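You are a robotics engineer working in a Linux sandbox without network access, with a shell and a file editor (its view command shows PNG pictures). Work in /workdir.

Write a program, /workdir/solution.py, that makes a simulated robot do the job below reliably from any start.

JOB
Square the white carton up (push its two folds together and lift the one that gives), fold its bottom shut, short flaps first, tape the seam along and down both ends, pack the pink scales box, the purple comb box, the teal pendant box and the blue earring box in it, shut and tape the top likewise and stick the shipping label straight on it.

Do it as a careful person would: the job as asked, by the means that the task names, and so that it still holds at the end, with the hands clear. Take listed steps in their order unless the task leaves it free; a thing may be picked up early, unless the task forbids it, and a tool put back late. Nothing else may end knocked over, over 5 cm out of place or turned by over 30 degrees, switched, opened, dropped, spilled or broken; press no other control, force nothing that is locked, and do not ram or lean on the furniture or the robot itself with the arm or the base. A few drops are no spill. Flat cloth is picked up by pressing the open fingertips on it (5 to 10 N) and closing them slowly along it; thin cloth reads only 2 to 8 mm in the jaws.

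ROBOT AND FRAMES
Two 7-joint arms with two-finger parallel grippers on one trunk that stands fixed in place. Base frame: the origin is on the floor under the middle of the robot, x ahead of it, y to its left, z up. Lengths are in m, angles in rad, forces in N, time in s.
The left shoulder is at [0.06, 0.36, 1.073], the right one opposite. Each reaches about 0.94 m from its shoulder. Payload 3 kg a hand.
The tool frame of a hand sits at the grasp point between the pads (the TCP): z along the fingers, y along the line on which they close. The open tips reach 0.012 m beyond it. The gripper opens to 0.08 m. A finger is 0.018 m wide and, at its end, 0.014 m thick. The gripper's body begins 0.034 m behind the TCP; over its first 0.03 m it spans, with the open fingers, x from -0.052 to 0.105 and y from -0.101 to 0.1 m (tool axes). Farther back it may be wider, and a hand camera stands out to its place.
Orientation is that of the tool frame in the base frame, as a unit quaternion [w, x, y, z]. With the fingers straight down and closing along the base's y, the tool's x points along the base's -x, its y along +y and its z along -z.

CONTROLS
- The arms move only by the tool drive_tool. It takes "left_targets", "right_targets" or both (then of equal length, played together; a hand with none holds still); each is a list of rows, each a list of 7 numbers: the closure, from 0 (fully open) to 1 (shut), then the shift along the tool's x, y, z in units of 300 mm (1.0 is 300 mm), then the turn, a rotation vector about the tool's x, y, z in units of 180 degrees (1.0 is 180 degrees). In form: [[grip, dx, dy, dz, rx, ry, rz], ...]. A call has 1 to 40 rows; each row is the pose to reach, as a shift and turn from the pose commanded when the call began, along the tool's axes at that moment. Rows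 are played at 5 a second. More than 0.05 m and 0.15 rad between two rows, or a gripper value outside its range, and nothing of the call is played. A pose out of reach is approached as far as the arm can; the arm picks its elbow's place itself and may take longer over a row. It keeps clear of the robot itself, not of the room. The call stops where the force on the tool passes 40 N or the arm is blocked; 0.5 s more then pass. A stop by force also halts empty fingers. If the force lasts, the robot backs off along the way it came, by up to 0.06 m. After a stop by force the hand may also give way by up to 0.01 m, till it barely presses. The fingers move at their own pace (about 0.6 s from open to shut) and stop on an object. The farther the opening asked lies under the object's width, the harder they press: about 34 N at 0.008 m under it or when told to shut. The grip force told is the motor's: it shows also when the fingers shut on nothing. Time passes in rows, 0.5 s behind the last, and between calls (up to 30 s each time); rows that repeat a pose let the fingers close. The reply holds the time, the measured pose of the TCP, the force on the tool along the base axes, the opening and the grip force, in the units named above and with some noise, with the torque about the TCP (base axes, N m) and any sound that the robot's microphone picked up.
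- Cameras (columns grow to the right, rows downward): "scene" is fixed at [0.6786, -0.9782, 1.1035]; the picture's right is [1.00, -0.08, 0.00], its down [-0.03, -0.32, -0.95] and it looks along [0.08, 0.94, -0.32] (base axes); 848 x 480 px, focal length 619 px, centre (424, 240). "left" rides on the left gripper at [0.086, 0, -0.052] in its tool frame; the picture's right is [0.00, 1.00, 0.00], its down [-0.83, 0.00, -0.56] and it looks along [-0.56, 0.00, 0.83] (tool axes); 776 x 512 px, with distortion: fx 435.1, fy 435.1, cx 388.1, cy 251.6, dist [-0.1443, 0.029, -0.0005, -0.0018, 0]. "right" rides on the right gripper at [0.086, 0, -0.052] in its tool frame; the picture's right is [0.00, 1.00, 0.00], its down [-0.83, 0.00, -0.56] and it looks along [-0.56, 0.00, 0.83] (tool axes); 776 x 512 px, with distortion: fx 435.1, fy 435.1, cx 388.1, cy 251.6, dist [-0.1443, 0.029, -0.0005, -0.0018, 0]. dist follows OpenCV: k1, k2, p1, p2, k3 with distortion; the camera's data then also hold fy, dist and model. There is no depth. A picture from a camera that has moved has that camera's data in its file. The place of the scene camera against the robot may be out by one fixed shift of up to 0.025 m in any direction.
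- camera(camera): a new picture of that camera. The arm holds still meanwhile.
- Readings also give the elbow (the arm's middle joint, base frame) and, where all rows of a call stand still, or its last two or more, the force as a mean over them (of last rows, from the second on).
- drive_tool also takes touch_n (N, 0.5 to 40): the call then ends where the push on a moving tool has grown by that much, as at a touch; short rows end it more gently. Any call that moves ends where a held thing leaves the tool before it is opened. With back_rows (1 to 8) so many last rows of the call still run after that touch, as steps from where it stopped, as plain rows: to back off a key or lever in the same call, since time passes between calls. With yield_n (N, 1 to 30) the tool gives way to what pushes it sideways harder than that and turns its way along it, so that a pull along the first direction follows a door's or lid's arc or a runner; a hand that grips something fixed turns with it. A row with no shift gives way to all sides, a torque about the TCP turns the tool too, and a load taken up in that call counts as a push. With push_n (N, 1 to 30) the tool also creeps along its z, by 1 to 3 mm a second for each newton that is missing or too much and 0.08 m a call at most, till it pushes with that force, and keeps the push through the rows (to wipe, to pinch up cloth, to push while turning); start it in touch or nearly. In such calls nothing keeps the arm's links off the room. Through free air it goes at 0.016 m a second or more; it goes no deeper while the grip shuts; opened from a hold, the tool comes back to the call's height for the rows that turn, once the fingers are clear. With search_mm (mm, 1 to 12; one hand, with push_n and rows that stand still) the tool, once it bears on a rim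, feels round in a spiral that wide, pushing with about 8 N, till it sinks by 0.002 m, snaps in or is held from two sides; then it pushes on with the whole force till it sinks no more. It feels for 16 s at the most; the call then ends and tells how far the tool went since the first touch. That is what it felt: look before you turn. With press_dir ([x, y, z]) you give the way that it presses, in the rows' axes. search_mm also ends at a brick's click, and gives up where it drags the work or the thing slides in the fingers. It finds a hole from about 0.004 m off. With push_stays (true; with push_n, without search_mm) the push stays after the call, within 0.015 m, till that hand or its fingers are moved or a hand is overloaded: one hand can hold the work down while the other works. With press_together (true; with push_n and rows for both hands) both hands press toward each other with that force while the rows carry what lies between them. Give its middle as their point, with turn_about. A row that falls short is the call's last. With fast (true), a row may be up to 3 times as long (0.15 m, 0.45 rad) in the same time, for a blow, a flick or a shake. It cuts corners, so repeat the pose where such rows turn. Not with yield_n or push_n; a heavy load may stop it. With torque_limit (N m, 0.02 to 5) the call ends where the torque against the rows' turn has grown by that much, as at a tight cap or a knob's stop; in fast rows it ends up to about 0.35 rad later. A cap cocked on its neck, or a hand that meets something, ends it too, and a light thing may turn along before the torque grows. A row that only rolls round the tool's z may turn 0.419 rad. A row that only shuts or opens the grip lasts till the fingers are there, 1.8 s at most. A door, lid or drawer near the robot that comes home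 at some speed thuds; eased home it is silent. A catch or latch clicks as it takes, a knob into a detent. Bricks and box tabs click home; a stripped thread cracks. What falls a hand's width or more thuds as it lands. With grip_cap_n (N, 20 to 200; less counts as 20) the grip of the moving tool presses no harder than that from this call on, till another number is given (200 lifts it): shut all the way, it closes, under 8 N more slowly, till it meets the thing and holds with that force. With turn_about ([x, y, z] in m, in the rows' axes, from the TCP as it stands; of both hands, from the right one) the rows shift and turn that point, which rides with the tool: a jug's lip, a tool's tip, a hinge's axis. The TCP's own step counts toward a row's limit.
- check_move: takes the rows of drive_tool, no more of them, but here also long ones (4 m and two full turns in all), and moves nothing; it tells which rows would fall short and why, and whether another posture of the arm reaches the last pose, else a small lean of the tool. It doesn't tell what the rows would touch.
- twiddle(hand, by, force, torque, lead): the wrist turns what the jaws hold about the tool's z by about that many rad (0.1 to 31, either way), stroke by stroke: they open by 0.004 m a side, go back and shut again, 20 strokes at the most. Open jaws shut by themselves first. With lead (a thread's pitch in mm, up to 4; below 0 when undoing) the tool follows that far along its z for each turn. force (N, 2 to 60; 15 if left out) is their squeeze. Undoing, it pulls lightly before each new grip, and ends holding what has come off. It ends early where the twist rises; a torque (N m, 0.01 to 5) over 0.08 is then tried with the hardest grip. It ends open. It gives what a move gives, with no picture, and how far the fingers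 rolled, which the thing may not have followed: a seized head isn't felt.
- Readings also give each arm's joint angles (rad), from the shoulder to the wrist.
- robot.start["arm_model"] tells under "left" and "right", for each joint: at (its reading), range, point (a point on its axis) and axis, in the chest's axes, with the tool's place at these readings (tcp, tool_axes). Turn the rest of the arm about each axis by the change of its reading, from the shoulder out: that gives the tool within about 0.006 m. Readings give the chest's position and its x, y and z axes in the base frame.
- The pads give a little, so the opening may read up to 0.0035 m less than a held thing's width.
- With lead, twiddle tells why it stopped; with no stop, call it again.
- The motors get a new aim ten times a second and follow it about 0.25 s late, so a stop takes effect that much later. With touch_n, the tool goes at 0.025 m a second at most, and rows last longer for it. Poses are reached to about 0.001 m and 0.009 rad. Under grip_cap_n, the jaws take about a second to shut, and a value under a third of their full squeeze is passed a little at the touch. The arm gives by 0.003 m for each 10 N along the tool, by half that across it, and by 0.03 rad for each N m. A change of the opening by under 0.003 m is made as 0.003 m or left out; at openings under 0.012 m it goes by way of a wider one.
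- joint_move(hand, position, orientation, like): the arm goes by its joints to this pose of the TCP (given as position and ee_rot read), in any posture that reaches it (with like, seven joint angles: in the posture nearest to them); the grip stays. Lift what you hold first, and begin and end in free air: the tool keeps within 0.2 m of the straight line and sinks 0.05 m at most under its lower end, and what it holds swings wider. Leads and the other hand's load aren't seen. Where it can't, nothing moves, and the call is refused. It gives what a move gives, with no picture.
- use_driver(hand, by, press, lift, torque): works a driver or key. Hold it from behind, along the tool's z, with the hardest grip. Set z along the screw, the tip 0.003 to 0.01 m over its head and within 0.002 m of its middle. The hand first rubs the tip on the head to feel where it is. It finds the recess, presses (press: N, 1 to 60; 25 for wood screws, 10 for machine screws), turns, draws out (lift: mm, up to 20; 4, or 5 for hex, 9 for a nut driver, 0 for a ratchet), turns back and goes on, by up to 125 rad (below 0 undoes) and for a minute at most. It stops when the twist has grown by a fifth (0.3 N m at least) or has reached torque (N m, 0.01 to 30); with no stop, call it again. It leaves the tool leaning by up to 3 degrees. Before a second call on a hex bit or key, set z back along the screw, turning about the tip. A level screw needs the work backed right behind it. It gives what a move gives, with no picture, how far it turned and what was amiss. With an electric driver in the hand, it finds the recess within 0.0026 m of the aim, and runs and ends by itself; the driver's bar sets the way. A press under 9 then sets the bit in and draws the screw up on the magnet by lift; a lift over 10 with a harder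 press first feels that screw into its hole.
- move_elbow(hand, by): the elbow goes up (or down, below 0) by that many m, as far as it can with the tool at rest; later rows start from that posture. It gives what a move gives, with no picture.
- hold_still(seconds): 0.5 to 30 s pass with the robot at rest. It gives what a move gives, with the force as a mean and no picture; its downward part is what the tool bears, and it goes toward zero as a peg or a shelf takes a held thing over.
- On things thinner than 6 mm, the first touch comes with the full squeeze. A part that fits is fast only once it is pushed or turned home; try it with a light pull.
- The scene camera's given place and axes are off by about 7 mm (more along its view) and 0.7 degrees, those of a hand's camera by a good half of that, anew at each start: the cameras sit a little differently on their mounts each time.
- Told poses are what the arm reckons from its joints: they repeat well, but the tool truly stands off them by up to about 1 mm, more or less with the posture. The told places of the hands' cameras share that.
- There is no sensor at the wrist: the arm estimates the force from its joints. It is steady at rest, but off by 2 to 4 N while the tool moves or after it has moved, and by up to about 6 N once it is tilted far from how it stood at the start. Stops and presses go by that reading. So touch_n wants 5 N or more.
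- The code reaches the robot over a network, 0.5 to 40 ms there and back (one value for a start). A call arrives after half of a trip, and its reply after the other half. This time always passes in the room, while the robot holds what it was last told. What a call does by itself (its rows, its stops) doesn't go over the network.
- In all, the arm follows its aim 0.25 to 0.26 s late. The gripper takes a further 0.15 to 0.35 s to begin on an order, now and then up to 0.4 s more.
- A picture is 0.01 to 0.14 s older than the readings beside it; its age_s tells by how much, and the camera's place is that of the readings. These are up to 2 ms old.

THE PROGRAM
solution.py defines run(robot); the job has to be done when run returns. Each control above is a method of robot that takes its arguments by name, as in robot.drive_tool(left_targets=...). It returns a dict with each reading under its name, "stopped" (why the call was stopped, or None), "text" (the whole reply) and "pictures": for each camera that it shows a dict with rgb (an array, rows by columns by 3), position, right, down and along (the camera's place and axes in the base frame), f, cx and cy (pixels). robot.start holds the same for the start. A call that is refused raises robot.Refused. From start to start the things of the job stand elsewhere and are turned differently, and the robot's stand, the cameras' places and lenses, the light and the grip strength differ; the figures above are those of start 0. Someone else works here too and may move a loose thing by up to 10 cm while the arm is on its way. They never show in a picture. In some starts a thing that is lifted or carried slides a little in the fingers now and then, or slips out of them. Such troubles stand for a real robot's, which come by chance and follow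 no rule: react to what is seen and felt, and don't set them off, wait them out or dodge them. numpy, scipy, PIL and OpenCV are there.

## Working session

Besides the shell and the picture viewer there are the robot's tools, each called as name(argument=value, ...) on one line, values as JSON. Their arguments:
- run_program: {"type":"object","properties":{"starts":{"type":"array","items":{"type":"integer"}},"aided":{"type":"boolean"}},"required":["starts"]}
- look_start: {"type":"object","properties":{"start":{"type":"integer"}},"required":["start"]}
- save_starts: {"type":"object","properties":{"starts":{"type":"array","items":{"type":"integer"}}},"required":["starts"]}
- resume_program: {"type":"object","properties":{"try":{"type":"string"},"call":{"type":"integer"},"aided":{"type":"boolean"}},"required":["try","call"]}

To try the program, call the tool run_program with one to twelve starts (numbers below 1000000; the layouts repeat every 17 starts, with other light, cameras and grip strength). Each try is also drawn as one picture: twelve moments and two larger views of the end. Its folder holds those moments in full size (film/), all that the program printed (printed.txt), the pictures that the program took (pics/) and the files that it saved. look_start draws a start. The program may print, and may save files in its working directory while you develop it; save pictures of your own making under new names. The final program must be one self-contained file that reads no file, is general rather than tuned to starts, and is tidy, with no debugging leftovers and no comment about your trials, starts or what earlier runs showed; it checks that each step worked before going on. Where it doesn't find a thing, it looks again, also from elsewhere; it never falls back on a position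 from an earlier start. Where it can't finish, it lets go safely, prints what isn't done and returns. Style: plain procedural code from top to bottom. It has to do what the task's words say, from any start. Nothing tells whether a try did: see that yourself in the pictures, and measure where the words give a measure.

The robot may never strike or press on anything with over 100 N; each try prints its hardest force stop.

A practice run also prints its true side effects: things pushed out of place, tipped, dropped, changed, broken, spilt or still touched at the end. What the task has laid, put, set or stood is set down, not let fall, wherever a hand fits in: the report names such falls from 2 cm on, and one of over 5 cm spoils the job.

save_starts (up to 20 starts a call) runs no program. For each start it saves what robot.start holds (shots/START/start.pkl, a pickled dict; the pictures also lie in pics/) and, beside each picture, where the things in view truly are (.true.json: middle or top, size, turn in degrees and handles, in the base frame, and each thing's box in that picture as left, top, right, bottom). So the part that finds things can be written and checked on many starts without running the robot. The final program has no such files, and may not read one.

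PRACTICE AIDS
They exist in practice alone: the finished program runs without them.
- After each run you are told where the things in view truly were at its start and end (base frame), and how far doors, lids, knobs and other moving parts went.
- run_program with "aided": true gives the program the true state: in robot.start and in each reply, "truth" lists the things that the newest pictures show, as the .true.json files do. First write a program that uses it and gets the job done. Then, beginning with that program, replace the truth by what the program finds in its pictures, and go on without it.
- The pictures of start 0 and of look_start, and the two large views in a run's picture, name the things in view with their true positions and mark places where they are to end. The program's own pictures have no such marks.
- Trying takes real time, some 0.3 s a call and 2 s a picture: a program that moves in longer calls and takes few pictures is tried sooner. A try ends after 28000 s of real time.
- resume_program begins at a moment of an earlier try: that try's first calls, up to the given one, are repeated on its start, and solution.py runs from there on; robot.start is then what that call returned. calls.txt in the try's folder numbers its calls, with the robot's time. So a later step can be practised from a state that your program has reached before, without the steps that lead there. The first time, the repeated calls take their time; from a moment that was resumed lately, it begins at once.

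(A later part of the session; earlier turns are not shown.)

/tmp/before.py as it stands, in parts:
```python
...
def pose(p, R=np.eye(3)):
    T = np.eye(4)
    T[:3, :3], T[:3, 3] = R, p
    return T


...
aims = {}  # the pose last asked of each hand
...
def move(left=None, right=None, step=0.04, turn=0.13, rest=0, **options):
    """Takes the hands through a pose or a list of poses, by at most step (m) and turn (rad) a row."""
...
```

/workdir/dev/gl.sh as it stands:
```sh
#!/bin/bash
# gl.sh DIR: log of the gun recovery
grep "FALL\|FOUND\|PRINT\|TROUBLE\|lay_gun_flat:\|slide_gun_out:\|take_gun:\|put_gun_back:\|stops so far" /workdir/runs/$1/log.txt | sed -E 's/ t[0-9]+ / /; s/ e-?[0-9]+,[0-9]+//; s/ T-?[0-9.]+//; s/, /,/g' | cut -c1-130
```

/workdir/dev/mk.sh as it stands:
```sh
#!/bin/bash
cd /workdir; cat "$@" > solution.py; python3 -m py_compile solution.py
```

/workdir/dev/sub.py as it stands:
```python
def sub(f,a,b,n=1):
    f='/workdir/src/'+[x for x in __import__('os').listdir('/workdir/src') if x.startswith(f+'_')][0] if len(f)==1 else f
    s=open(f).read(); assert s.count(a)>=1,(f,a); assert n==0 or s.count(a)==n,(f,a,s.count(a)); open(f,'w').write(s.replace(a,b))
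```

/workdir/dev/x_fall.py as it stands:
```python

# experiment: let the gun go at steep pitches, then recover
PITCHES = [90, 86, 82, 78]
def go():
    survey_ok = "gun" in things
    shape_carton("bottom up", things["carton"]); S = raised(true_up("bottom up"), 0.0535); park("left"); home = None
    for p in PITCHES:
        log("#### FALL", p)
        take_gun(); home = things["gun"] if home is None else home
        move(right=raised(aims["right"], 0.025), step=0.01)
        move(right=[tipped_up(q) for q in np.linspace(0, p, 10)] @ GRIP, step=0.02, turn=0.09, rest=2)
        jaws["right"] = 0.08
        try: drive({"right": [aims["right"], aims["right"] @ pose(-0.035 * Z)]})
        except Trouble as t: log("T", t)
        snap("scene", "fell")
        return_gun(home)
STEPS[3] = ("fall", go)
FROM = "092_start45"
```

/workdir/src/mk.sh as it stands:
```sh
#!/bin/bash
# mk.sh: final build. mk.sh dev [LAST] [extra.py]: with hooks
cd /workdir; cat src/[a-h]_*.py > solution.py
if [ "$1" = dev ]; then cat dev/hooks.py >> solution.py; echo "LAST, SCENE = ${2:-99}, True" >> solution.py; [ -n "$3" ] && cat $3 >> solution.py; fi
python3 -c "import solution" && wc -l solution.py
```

resume_program(try="092_start45", call=95, aided=true)

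```text
start 45: the program ran to its end; ended at 296 s after 55 calls; force stops 0; side effects: none; picture: runs/098_start45/film.png
truly, at the start (base frame, m): white carton middle [0.712, -0.223, 0.742], turned -78.0 degrees; pink scales box middle [0.608, 0.025, 0.756], turned 180.0 degrees; white carton inside top [0.668, -0.232, 0.828], turned -78.0 degrees; purple comb box middle [0.762, 0.02, 0.752], turned 103.0 degrees; teal pendant box middle [0.609, 0.192, 0.754], turned 171.0 degrees; blue earring box middle [0.723, 0.165, 0.755], turned 167.0 degrees; shipping label middle [0.875, 0.052, 0.815], turned -106.0 degrees; white carton back bottom flap middle [0.654, -0.408, 0.752], turned to 0.0 degrees (shut 90.0, open 0.0); white carton front bottom flap middle [0.62, -0.242, 0.742], turned to 0.0 degrees (shut 90.0, open 0.0); white carton right bottom flap middle [0.665, -0.442, 0.745], turned to -0.0 degrees (shut 90.0, open 0.0); white carton left bottom flap middle [0.616, -0.206, 0.749], turned to 0.0 degrees (shut 90.0, open 0.0); white carton back wall middle [0.746, -0.389, 0.752], turned to 178.0 degrees (shut 90.0, open 0.0); white carton left wall middle [0.705, -0.188, 0.749], turned to 2.0 degrees (shut 90.0, open 0.0); white carton back top flap middle [0.838, -0.37, 0.752], turned to 0.0 degrees (shut 90.0, open 0.0); white carton front top flap middle [0.804, -0.204, 0.742], turned to 0.0 degrees (shut 90.0, open 0.0); white carton left top flap middle [0.793, -0.17, 0.749], turned to 0.0 degrees (shut 90.0, open 0.0)
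truly, at the end (base frame, m): white carton middle [0.642, -0.052, 0.876], turned -180.0 degrees; pink scales box middle [0.608, 0.025, 0.756], turned 180.0 degrees; purple comb box middle [0.821, 0.219, 0.752], turned 74.0 degrees; teal pendant box middle [0.609, 0.192, 0.754], turned 171.0 degrees; blue earring box middle [0.723, 0.165, 0.755], turned 167.0 degrees; shipping label middle [0.875, 0.052, 0.815], turned -106.0 degrees; teal tape gun middle [0.638, -0.467, 0.827], turned 171.0 degrees; white carton front bottom flap middle [0.642, -0.083, 0.958], turned to 44.9 degrees (shut 90.0, open 0.0); white carton back wall middle [0.647, -0.226, 0.876], turned to 88.6 degrees (shut 90.0, open 0.0); white carton back bottom flap middle [0.647, -0.195, 0.957], turned to 45.8 degrees (shut 90.0, open 0.0); white carton back top flap middle [0.647, -0.226, 0.783], turned to 0.4 degrees (shut 90.0, open 0.0); white carton front top flap middle [0.642, -0.053, 0.783], turned to 0.6 degrees (shut 90.0, open 0.0); white carton right wall middle [0.523, -0.139, 0.876], turned to 91.4 degrees (shut 90.0, open 0.0); white carton left bottom flap middle [0.724, -0.14, 0.919], turned to 95.8 degrees (shut 90.0, open 0.0); white carton left wall middle [0.767, -0.139, 0.876], turned to 91.4 degrees (shut 90.0, open 0.0)
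truly, parts that move: white carton back bottom flap turns from 90 (shut) to 0 (open) degrees: 0 at the start, 0 to 45.9 on the way, 45.8 at the end; white carton front bottom flap turns from 90 (shut) to 0 (open) degrees: 0 at the start, 0 to 45.3 on the way, 44.9 at the end; white carton right bottom flap turns from 90 (shut) to 0 (open) degrees: -0 at the start, -0 to 88.7 on the way, 88.3 at the end; white carton left bottom flap turns from 90 (shut) to 0 (open) degrees: 0 at the start, 0 to 95.9 on the way, 95.8 at the end; white carton back wall turns from 90 (shut) to 0 (open) degrees: 178 at the start, 88.1 to 178 on the way, 88.6 at the end; white carton left wall turns from 90 (shut) to 0 (open) degrees: 2 at the start, 2 to 91.9 on the way, 91.4 at the end; white carton back top flap turns from 90 (shut) to 0 (open) degrees: 0 at the start, 0 to 0.5 on the way, 0.4 at the end; white carton front top flap turns from 90 (shut) to 0 (open) degrees: 0 at the start, 0 to 0.6 on the way, 0.6 at the end
The tape gun is not back yet, because the arm stopped: a pose is out of reach.
The tape gun is not back yet, because the arm stopped: a pose is out of reach.
The tape gun is not back yet, because the arm stopped: a pose is out of reach.
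The tape gun is not back yet, because the arm stopped: a pose is out of reach.
The tape gun is not back yet, because the arm stopped: a pose is out of reach.
The tape gun is not back yet, because the arm stopped: a pose is out of reach.
TROUBLE fall the tape gun could not be laid back
```

```bash
cd /workdir && dev/gl.sh $(basename $(ls -d runs/* | tail -1))
```

```text
#### FALL 90
123 go/take_gun:1024 r[679,-623,768] F[-1,0,-1] w49.8
PRINT The tape gun is not back yet,because the arm stopped: a pose is out of reach.
PRINT The tape gun is not back yet,because the arm stopped: a pose is out of reach.
PRINT The tape gun is not back yet,because the arm stopped: a pose is out of reach.
PRINT The tape gun is not back yet,because the arm stopped: a pose is out of reach.
PRINT The tape gun is not back yet,because the arm stopped: a pose is out of reach.
PRINT The tape gun is not back yet,because the arm stopped: a pose is out of reach.
TROUBLE the tape gun could not be laid back [('go',1513),('return_gun',1273)]
PRINT TROUBLE fall the tape gun could not be laid back
```

```bash
cd /workdir && grep "return_gun:" runs/098_start45/log.txt | head -2 | cut -c1-220; PYTHONPATH=dev python3 - <<'E'
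from sub import sub
sub('g','''                move(right=aims["right"] @ pose(-0.05 * Z))
''','')
E
sed -i 's/aims\["right"\] @ pose(-0.04 \* Z), aims\["right"\] @ pose(-0.06 \* Z)/aims["right"] @ pose(-0.035 * Z)/' dev/x_fall.py; src/mk.sh dev 4 dev/x_fall.py; grep -n "def return_gun" -A24 src/g_tape.py
```

```text
132 t278 go/return_gun:1261 r[743, -550, 969] F[2, -1, 0] T-0.02 w50.3 e-54,104 right hand out of reach, approached as far as the arm can: row 1 (row 1: the arm is stretched; short by 0.003 m and 0.0 rad)
135 t282 go/return_gun:1261 r[742, -553, 968] F[2, -1, -1] T0.01 w50.2 e-54,105 right hand out of reach, approached as far as the arm can: row 1 (row 1: the arm is stretched; short by 0.023 m and 0.0 rad)
1514 solution.py
284:def return_gun(home):
285-    """Lays the gun where it belongs. Where it has slipped from the fingers, finds it and takes it up again."""
286-    for _ in range(6):
287-        try:
288-            grip(right=0)
289-            if width("right") < 0.015:
290-                grip(right=0.05)
291-                park("left", "right")
292-                if not free_gun():
293-                    print("The tape gun is left where it fell.")
294-                    del things["gun"]
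295-                    return park("right")
296-                take_gun()
297-            if aims["right"][2, 2] > -0.9:
298-                withdraw_gun()
299-            return put_gun_back(home)
300-        except Trouble as trouble:
301-            print(f"The tape gun is not back yet, because {trouble}.")
302-    raise Trouble("the tape gun could not be laid back")
303-
304-
305-def tape_seam(stage):
306-    shape_carton(stage, things["carton"])
307-    S, home = raised(true_up(stage), 0.0535), None
308-    for _ in range(8):
```

```bash
cd /workdir && ls dev src runs | head -200 && cat src/mk.sh && cat dev/x_fall.py
```

```text
dev:
a.jpg
a.png
b.jpg
bias.py
boxreg.py
br0.pkl
br1.pkl
cal.pkl
chk2d.py
ck.pkl
col.py
cols.py
cols0.pkl
cols1.pkl
dbg.py
e1.py
e_boxes.bak
el.py
exp_label.py
fake.py
fallback_089.py
fallback_094.py
fin.sh
g_tape_090.py
gl.sh
guns.pkl
hooks.py
k1.py
kin.py
lab.py
last.sh
lay.py
layouts.py
lib0.py
log.txt
lv.py
m.jpg
m1.jpg
m_left0.jpg
m_left1.jpg
m_right0.jpg
m_right1.jpg
m_scene0.jpg
m_scene1.jpg
mc.py
mc_10_4.pkl
mc_1_5.pkl
mk.sh
mont.py
mounts.pkl
near.py
near2.py
p.py
p_flip.py
p_look.py
p_look2.py
p_sq.py
plan.py
q.py
q2.py
reg.py
reg0.pkl
reg1.pkl
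reg2.py
s1.py
s2.py
s3.py
s4.py
s5.py
s6.py
s7.py
s8.py
show.sh
snd.py
sub.py
sum.sh
t.py
t1.py
t2.py
t3.py
t4.py
t5.py
t6.py
tg.sh
tools.py
top.py
tp.sh
tr.sh
u1.py
u2.py
u3.py
u4.py
u5.py
u6.py
u7.py
vt.py
x.py
x_fall.py
x_near.py
x_near2.py

runs:
002_start0
003_start9
004_start0
005_start9
006_start9
007_start9
008_start9
009_start0
010_start0
011_start0
012_start0
013_start0
014_start9
015_start9
016_start9
017_start9
018_start9
019_start9
020_start9
021_start9
022_start9
023_start9
024_start9
025_start9
026_start9
027_start9
028_start9
029_start9
030_start9
031_start9
032_start9
033_start9
034_start9
035_start9
036_start9
037_start9
038_start9
039_start9
040_start9
041_start9
042_start9
043_start9
045_start9
046_start9
047_start9
048_start9
049_start9
050_start9
051_start0
051_start8
051_start9
052_start9
053_start9
054_start0
054_start13
054_start15
054_start2
054_start5
054_start8
055_start0
055_start2
055_start6
055_start8
056_start8
057_start8
058_start16
058_start3
058_start5
058_start9
059_start0
059_start11
059_start13
059_start3
059_start6
059_start8
060_start8
061_start8
062_start8
063_start8
064_start0
065_start8
066_start8
067_start8
068_start8
069_start8
070_start8
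071_start8
072_start8
073_start13
074_start13
075_start1
075_start11
075_start13
075_start16
075_start2
075_start3
075_start6
#!/bin/bash
# mk.sh: final build. mk.sh dev [LAST] [extra.py]: with hooks
cd /workdir; cat src/[a-h]_*.py > solution.py
if [ "$1" = dev ]; then cat dev/hooks.py >> solution.py; echo "LAST, SCENE = ${2:-99}, True" >> solution.py; [ -n "$3" ] && cat $3 >> solution.py; fi
python3 -c "import solution" && wc -l solution.py

# experiment: let the gun go at steep pitches, then recover
PITCHES = [90, 86, 82, 78]
def go():
    survey_ok = "gun" in things
    shape_carton("bottom up", things["carton"]); S = raised(true_up("bottom up"), 0.0535); park("left"); home = None
    for p in PITCHES:
        log("#### FALL", p)
        take_gun(); home = things["gun"] if home is None else home
        move(right=raised(aims["right"], 0.025), step=0.01)
        move(right=[tipped_up(q) for q in np.linspace(0, p, 10)] @ GRIP, step=0.02, turn=0.09, rest=2)
        jaws["right"] = 0.08
        try: drive({"right": [aims["right"], aims["right"] @ pose(-0.035 * Z)]})
        except Trouble as t: log("T", t)
        snap("scene", "fell")
        return_gun(home)
STEPS[3] = ("fall", go)
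FROM = "092_start45"
```

```bash
cd /workdir && cat src/g_tape.py
```

```text
# ---------------------------------------------------------------- taping

GRIP = pose([-0.042, -0.0165, 0], axes(0, -7))  # the right tool in the gun's frame; the camera backs the handle
ROLLER = pose([0.1425, -0.0515, 0])
ROLL = pose([0.0345, 0.0092, 0])
END = 0.1235  # from the carton's middle to an end wall


def ray(view, v):
    """The line of sight through the middle of a picture's row, in the tool's axes."""
    return CAMERA[:3, :3] @ [0, (v - view["cy"]) / view["fy"], 1]


def see_handle():
    """The gripped handle's line as a frame in the tool's, judged by how wide it looks, and where the plate ends."""
    view = look("right")
    patches = cv2.connectedComponents(np.uint8(view["teal"] > 0.5))[1]
    widths = (patches == patches[250, 388]).sum(1)
    if not widths[0] or not patches[250, 388]:
        raise Trouble("the gun has slid in the fingers")
    plate = (view["yellow"][315:, 430:560] < cameras["right"]["yellow"] - 0.7).sum(1) > 5
    tail, front = (ray(view, v) * view["f"] * 0.02 / np.median(widths[v - 10:v + 10]) for v in (160, 330))
    edge = ray(view, 315 + np.argmax([*plate, True]))
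    along = unit(front - tail)
    up = np.cross(along, Y)
    line = pose(CAMERA[:3, 3] + front - (CAMERA[:3, 3] + front) @ along * along, np.column_stack([along, Y, up]))
    return line, (CAMERA[:3, 3] + edge * (front @ up - 0.04) / (edge @ up)) @ along


def see_grasp():
    """The right tool's pose in the held gun's frame. The handle's tail shows once the gun has slid far forward."""
    view = look("right")
    patches = cv2.connectedComponents(np.uint8(view["teal"] > 0.5))[1]
    tail = np.argmax((patches == patches[380, 388]).any(1))
    x, _, z = ray(view, tail)
    return pose((0.064 * x / z - 0.027) * X) @ GRIP if tail else GRIP


def take_gun():
    """Grasps the tape gun by its handle."""
    if "gun" not in things:
        raise Trouble("the tape gun has fallen where the hand cannot take it")
    grip(right=0.05, grip_cap_n=200)
    locate("gun", "right")
    for _ in range(5):
        ahead = min(0.035, 0.88 - things["gun"][0, 3])
        if hover("gun", "right", raised(things["gun"] @ pose(ahead * X) @ GRIP, 0.12), 0.9):
            before = things["gun"]
            if not hover("gun", "right", raised(before @ GRIP, 0.055), 0.82):
                continue
            things["gun"] = before
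            if not move(right=before @ GRIP, step=0.005, rest=2, touch_n=8):
                grip(right=0)
                if abs(width("right") - 0.022) < 0.004:
                    return
                grip(right=0.05)
            locate("gun", "right")
    raise Trouble("the tape gun could not be grasped")


def put_gun_back(home):
    G = home @ see_grasp()
    move(right=[at_height(aims["right"], TABLE + 0.055), raised(G, 0.026)], step=0.02, turn=0.08, rest=2)
    move(right=raised(G, -0.004), step=0.002, touch_n=5)
    grip(right=0.05)
    things["gun"] = home
    move(right=raised(G, 0.2))


def tipped_up(pitch):
    """The gun's pose beside the carton, pitched nose down and just over the table."""
    G = pose([0.76, -0.5 + pitch / 3000, 0], rot(Z, -80 - pitch / 9) @ rot(Y, pitch))
    return raised(G, TABLE + 0.022 - apply(G, cloud(solids["gun"], 1))[:, 2].min())


def rolling(S, x, z, slant, y=0.0, yaw=0.0):
    """The gun's pose with its roller at a point of S, slanting back from upright."""
    return S @ pose([x, y, z], rot(Z, yaw) @ np.column_stack([-Z, X, -Y]) @ rot(Z, slant)) @ inv(ROLLER)


def on_both_flaps(S, z):
    return S @ tips([-0.07, 0, z], axes(0, -25), (0.009, 0, 0.012))


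def hold_flaps(S):
    grip(left=0.064)
    travel(S[2, 3] + 0.13, left=on_both_flaps(S, 0.09))
    move(left=on_both_flaps(S, 0.004), step=0.006)
    move(left=on_both_flaps(S, -0.003), step=0.002, rest=2)


def bring_gun(S):
    """Tips the grasped gun up and takes it behind the carton. Returns the tool's pose in the gun's frame."""
    grasped, plate_before = see_handle()
    move(right=raised(aims["right"], 0.025), step=0.01)
    for way in ([tipped_up(pitch) for pitch in range(0, 91, 10)],
                [rolling(S, END + 0.022, TABLE + 0.05 - S[2, 3], 4, y) for y in (-0.16, 0)]):
        move(right=way @ GRIP, step=0.02, turn=0.09, rest=2)
        line, plate = see_handle()
        if min(plate_before, 0.013) + 0.014 < plate < 0.06 or norm((line - grasped)[:3, 3]) > 0.014:
            raise Trouble("the gun has slid in the fingers")
    return GRIP @ grasped @ inv(line)


def withdraw_gun():
    """Takes the gun off the carton, out to its side and down flat."""
    if aims["right"][1, 3] > -0.35:
        T, roller = aims["right"] @ pose(0.025 * X), inv(GRIP) @ ROLLER
        if T[0, 3] < 0.368:  # the arm cannot fold up any further, so the gun comes upright about its roller
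            T = T @ roller @ placed(0, 0, 0, -15) @ inv(roller)
        move(right=T, step=0.01, turn=0.06)
        move(right=[pose(-0.145 * Y) @ T, tipped_up(90) @ see_grasp()], step=0.03, turn=0.1)
    move(right=[tipped_up(pitch) for pitch in range(80, -1, -10)] @ see_grasp(), step=0.02, turn=0.09)


def lay_tape(S, hold):
    """Rolls tape up the far end, along the seam and down the near end, and cuts it. S: the middle of the shut flaps."""
    def on_left_flap(y, z):
        return S @ tips([0, y, z], axes(-90, -35), (0.009, 0, 0.012))

    def roll(*points, twist=0, step=0.004):
        """Takes the roller through points (x, z, slant), with the hand twisted against the handle."""
        twisted = pose(hold[:3, 3], rot(Z, twist) @ hold[:3, :3])
        yaw = 0.2 * max(twist, 0)  # twisted forward, the jaws turn the roller askew
        move(right=[rolling(S, *point, yaw=yaw) @ twisted for point in points], step=step, turn=0.06, rest=2)
        if abs(force("right")[0]) > 14:
            raise Trouble("the gun catches on the carton")

    def press_top(x, z, slant, free):
        """Lowers the roller till it presses. free is the upward force in free air. Returns its height then."""
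        for z in np.arange(z, -0.004, -0.002):
            roll((x, z, slant))
            if force("right")[2] - free > 4.5:
                return z
        raise Trouble("the gun's roller does not meet the flaps")

    def roll_on_end(end, slant, heights):
        """Rolls along the far (1) or near (-1) end. The handle gives in the jaws, less so the more it is twisted."""
        def push():
            return end * (free - latest["right_wrist_torque"][1]) / (heading(slant) @ [0.19, 0.035])

        free, twist = latest["right_wrist_torque"][1], 0
        for x in end * (END + np.arange(0.016, 0.001, -0.002)):
            roll((x, heights[0], slant))
            if push() > 1.5 or width("right") > held + 0.0004:
                break
        sounds.clear()
        for z in heights:
            for twist in np.arange(twist + 1, max(14, twist + 3), 1.5):
                roll((x, z, slant), twist=-end * twist)
                if push() > 4.5:
                    break
        return x, -end * twist

    roll((END + 0.022, -0.05, -6), step=0.02)
    settle("right")
    held = width("right")
    x, _ = roll_on_end(1, -6, np.linspace(-0.05, -0.002, 5))
    if "rip" not in sounds:
        raise Trouble("the tape does not take on the carton's end")
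    roll((x + 0.004, 0, -6), (x + 0.004, 0.032, 4), (x - 0.026, 0.032, 15))
    free, z = force("right")[2], 0.008
    crept = press_top(x - 0.026, 0.028, 15, free) - z  # how far the gun has crept out of the jaws
    hold = pose(-crept * X) @ hold
    roll((0.07, z, 20))
    if width("right") > held + 0.001:
        raise Trouble("the gun's roller hangs on the carton's edge")
    if crept > 0.009:  # the gun stands balanced on its roller, and is taken closer again
        grip(right=0.028)
        hold = pose(crept * X) @ hold
        roll((0.07, z + 0.002, 20))
        grip(right=0)

    move(left=[on_both_flaps(S, 0.02), pose([0, 0.16, 0.03]) @ on_both_flaps(S, 0.02)], step=0.02)
    grip(left=0.08)
    move(left=[on_left_flap(0.12, 0.06), on_left_flap(0.062, 0.01)])
    move(left=on_left_flap(0.062, -0.008), step=0.002, rest=2)
    for x, slant in ((0, 35), (-0.06, 42)):
        z = press_top(x, z, slant, free)
    roll((0.003 - END, z, 48))

    roll((-0.003 - END, 0.008, 52), (-0.012 - END, 0.006, 52), (-0.02 - END, 0, 52), (-0.021 - END, -0.016, 57))
    x, twist = roll_on_end(-1, 58, np.linspace(-0.016, -0.06, 5))
    sounds.clear()
    for slant in (45, 40, 36, 32, 28):
        roll((x, -0.06, slant), twist=twist, step=0.008)
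        if "snap" in sounds:
            break


def seam_taped(S):
    """Looks from both ends whether tape runs all along the seam and down the ends."""
    views = []
    for hand, end, yaw in (("left", -1, 0), ("right", 1, 150)):
        travel(S[2, 3] + 0.15, **{hand: S @ pose([0.12 * end, 0, 0.11], axes(yaw))})
        views.append(look(hand))
        park(hand)
    seam = apply(S, cloud([([-0.11, -0.006, 0], [0.11, 0.006, 0])]))
    laps = [apply(S, cloud([([end * END, -0.006, -0.04], [end * END, 0.006, -0.01])])) for end in (-1, 1)]
    tape = [np.fmax(*(sample(view, "brown", seam) for view in views)), *map(sample, views, ["brown"] * 2, laps)]
    return all(np.mean(part > 0.3) > 0.7 for part in tape)


def find_fallen_gun():
    """Looks from three places for the gun, which may lie flat or stand on its roll at any pitch. Returns its pose."""
    views = []
    for x, y in ((0.52, -0.55), (0.55, -0.28), (0.72, -0.3)):
        travel(1.08, right=pose([x, y, 1.08], axes()))
        views.append(look("right"))
    fits = []
    on_roll = [pose(0.024 * Z, rot(Y, pitch) @ rot(X, -90)) @ inv(ROLL) for pitch in range(-20, 51, 10)]
    for A in [np.eye(4), *on_roll]:
        model = [(colour, apply(A, points), a @ A[:3, :3].T, b @ A[:3, :3].T) for colour, points, a, b in models["gun"]]
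        T, fit = search(views, model, np.array([0.78, -0.38, TABLE + 0.029]), 0.3, np.arange(-180, 180, 9), 0.008)
        fits.append((T @ A, fit))
    G, fit = best_of(fits)
    if fit < 0.35:
        raise Trouble("the tape gun is not to be seen")
    return G


def room_for(poses, opening, blocks=()):
    """How much room the right hand has at these poses by the gun. The carton's flaps may stand up."""
    if not all(reachable("right", T) and -100 < np.degrees(to_numbers(T)[5]) < 150 for T in poses):
        return -1
    blocks = [*blocks, *others("gun"), (raised(things["carton"], 0.06), *solids["carton"][0])]
    return min(gap(hand_points(T, opening), blocks) for T in poses)


def roomiest(paths, opening, blocks=()):
    """The first of the right hand's paths with ample room, else the one with the most. Goes to above its start."""
    path, room = best_of((path, min(room_for(path, opening, blocks), 0.025)) for path in paths)
    if room < 0.004:
        raise Trouble("the hand cannot get at the tape gun")
    grip(right=opening)
    travel(1.04, right=raised(path[0], 0.04))
    return path


def lay_gun_flat(G):
    """Pushes the gun, which stands on its roll at G, over onto its plate."""
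    R = pose((G @ ROLL)[:3, 3], np.column_stack([np.cross(G[:3, 2], Z), G[:3, 2], Z]))
    arc = ((0.062, 0.024), (0.041, 0.024), (0.021, 0.042), (0, 0.053), (-0.03, 0.058))  # a level push only slides it
    paths = [[tips(apply(R, [x, y, z]), axes(yaw, lean)) for y, z in arc]
             for lean in (0, -20, 20) for x in (0, -0.015, 0.015) for yaw in range(-90, 150, 10)]
    path = roomiest(paths, 0, [(G, *solids["gun"][part]) for part in (0, 3)])
    if not move(right=path[0], step=0.005, touch_n=8):
        move(right=path, step=0.004, rest=5, touch_n=12)


def slide_gun_out(G):
    """Slides the gun, which lies at G, into the open with two fingertips on its roll, and turns its nose ahead."""
    start = G @ ROLL
    x, _, z = start[:3, 3]
    yaw = yaw_of(start)
    slides = [start, placed(x, -0.5, z, yaw)] + [placed(0.76, -0.5, z, yaw - np.clip(yaw, -k, k)) for k in (0, 45, 90)]
    spots = [tips(start[:3, 3] + 0.026 * Z, axes(turn, lean), (-0.009 * np.sign(lean), 0, 0.012))
             for lean in (0, -20, 20) for turn in range(-90, 150, 10)]
    path = roomiest([[T @ inv(start) @ spot for T in slides] for spot in spots], 0.05)
    if move(right=raised(path[0], -0.008), step=0.003, touch_n=5):
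        height = aims["right"][2, 3] - 0.005
        move(right=[at_height(T, height) for T in path], step=0.008, turn=0.06, rest=1)


def free_gun():
    """Gets the fallen gun to lie so that the hand can take it. False if it cannot."""
    for _ in range(6):
        try:
            G = find_fallen_gun()
            if G[2, 2] < 0.5:
                lay_gun_flat(G)
            elif room_for([G @ GRIP], 0.05) < 0.015:
                slide_gun_out(G)
            else:
                things["gun"] = G
                return True
        except Trouble as trouble:
            print(f"The tape gun is not free yet, because {trouble}.")
    return False


def return_gun(home):
    """Lays the gun where it belongs. Where it has slipped from the fingers, finds it and takes it up again."""
    for _ in range(6):
        try:
            grip(right=0)
            if width("right") < 0.015:
                grip(right=0.05)
                park("left", "right")
                if not free_gun():
                    print("The tape gun is left where it fell.")
                    del things["gun"]
                    return park("right")
                take_gun()
            if aims["right"][2, 2] > -0.9:
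                withdraw_gun()
            return put_gun_back(home)
        except Trouble as trouble:
            print(f"The tape gun is not back yet, because {trouble}.")
    raise Trouble("the tape gun could not be laid back")


def tape_seam(stage):
    shape_carton(stage, things["carton"])
    S, home = raised(true_up(stage), 0.0535), None
    for _ in range(8):
        hold_flaps(S)
        take_gun()
        home = things["gun"] if home is None else home
        try:
            lay_tape(S, bring_gun(S))
        except Trouble as trouble:
            print(f"Laying the gun down, because {trouble}.")
        return_gun(home)
        park("left")
        S = raised(true_up(stage), 0.0535)
        if seam_taped(S):
            return
    raise Trouble("the seam could not be taped")


# ---------------------------------------------------------------- the label

def pinching(L, ahead, z, pitch):
    """The left tool's pose with the jaws one above the other, pointing along L's x and pitch degrees down."""
    return L @ tips([ahead, 0, z], rot(Y, pitch - 90) @ axes(-90))


def peel_label():
    """Pinches the end of the label that overhangs the feeder and lifts the label off."""
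    for _ in range(5):
        grip(left=0.04, grip_cap_n=200)
        locate("label", "left")
        if not hover("label", "left", things["label"] @ pose([-0.05, 0, 0.09], axes(0, -25)), 0.93):
            continue
        E = things["label"] @ pose(-0.057 * X)
        travel(0.93, left=pinching(E, -0.04, 0.12, 45))
        move(left=pinching(E, -0.015, 0.03, 45), rest=1)
        move(left=pinching(E, 0.016, 0, 45), step=0.004, rest=2, touch_n=8)
        grip(left=0.02)
        move(left=pinching(E, 0.021, 0.017, 45), step=0.004, rest=2)
        grip(left=0)
        peeling = ((0.025, 0.035), (0.033, 0.06), (0.033, 0.14))
        move(left=[pinching(E, *point, 45) for point in peeling], step=0.008, rest=2)
        if np.nanmean(sample(look("left"), "paper", apply(E, cloud([([0.04, -0.03, 0], [0.07, 0.03, 0])])))) < 0.4:
            return
    raise Trouble("the label does not come off the feeder")


def label_stuck(L):
    """Looks from above for the label's print at L."""
    travel(1.0, left=L @ pose([-0.03, 0, 0.12], axes()))
    light = sample(look("left"), "light", apply(L, cloud([([-0.055, -0.03, 0], [0.055, 0.03, 0])], 0.001)))
    return np.mean(light < np.nanmedian(light) - 0.3) > 0.03


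def stick_label():
    shape_carton("shut", things["carton"])
    L = locate_carton() @ pose([0, 0.0435, 0.0535])

    def thumb(x, y, z):
        return L @ tips([x, y, z], axes(-90, 55), (-0.009, 0, 0.012))

    peel_label()
    move(left=pinching(L, 0.012, 0.11, 55), step=0.02, rest=3)
    settle("left")
    laying = ((0.012, 0.087), (0.005, 0.075), (-0.006, 0.06), (-0.018, 0.045), (-0.027, 0.03), (-0.031, 0.02))
    move(left=[pinching(L, *point, 55) for point in laying], step=0.005, rest=2)
    grip(right=0.05)
    move(right=thumb(0.07, -0.15, 0.1))
    move(right=thumb(0.07, -0.005, 0.02), step=0.02, rest=2)
    move(right=thumb(0.07, -0.005, -0.005), step=0.003, rest=2)
    grip(left=0.012)
    leaving = ((-0.04, 0.018), (-0.06, 0.018), (-0.07, 0.02), (-0.09, 0.06))
    move(left=[pinching(L, *point, 55) for point in leaving], step=0.003)
    move(left=pose([0, 0.25, 0.08]) @ aims["left"])
    move(right=thumb(0.07, -0.005, 0.02), step=0.01)
    grip(right=0.024)
    for x in (0.019, -0.019):
        move(right=thumb(x, -0.005, 0.02), step=0.01)
        move(right=thumb(x, -0.005, -0.005), step=0.003, rest=3)
        move(right=thumb(x, -0.005, 0.02), step=0.01)
    move(right=thumb(0, -0.25, 0.12))
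    park("right")
    stuck = label_stuck(L)
    park("left")
    if not stuck:
        raise Trouble("the label is not on the carton")
```

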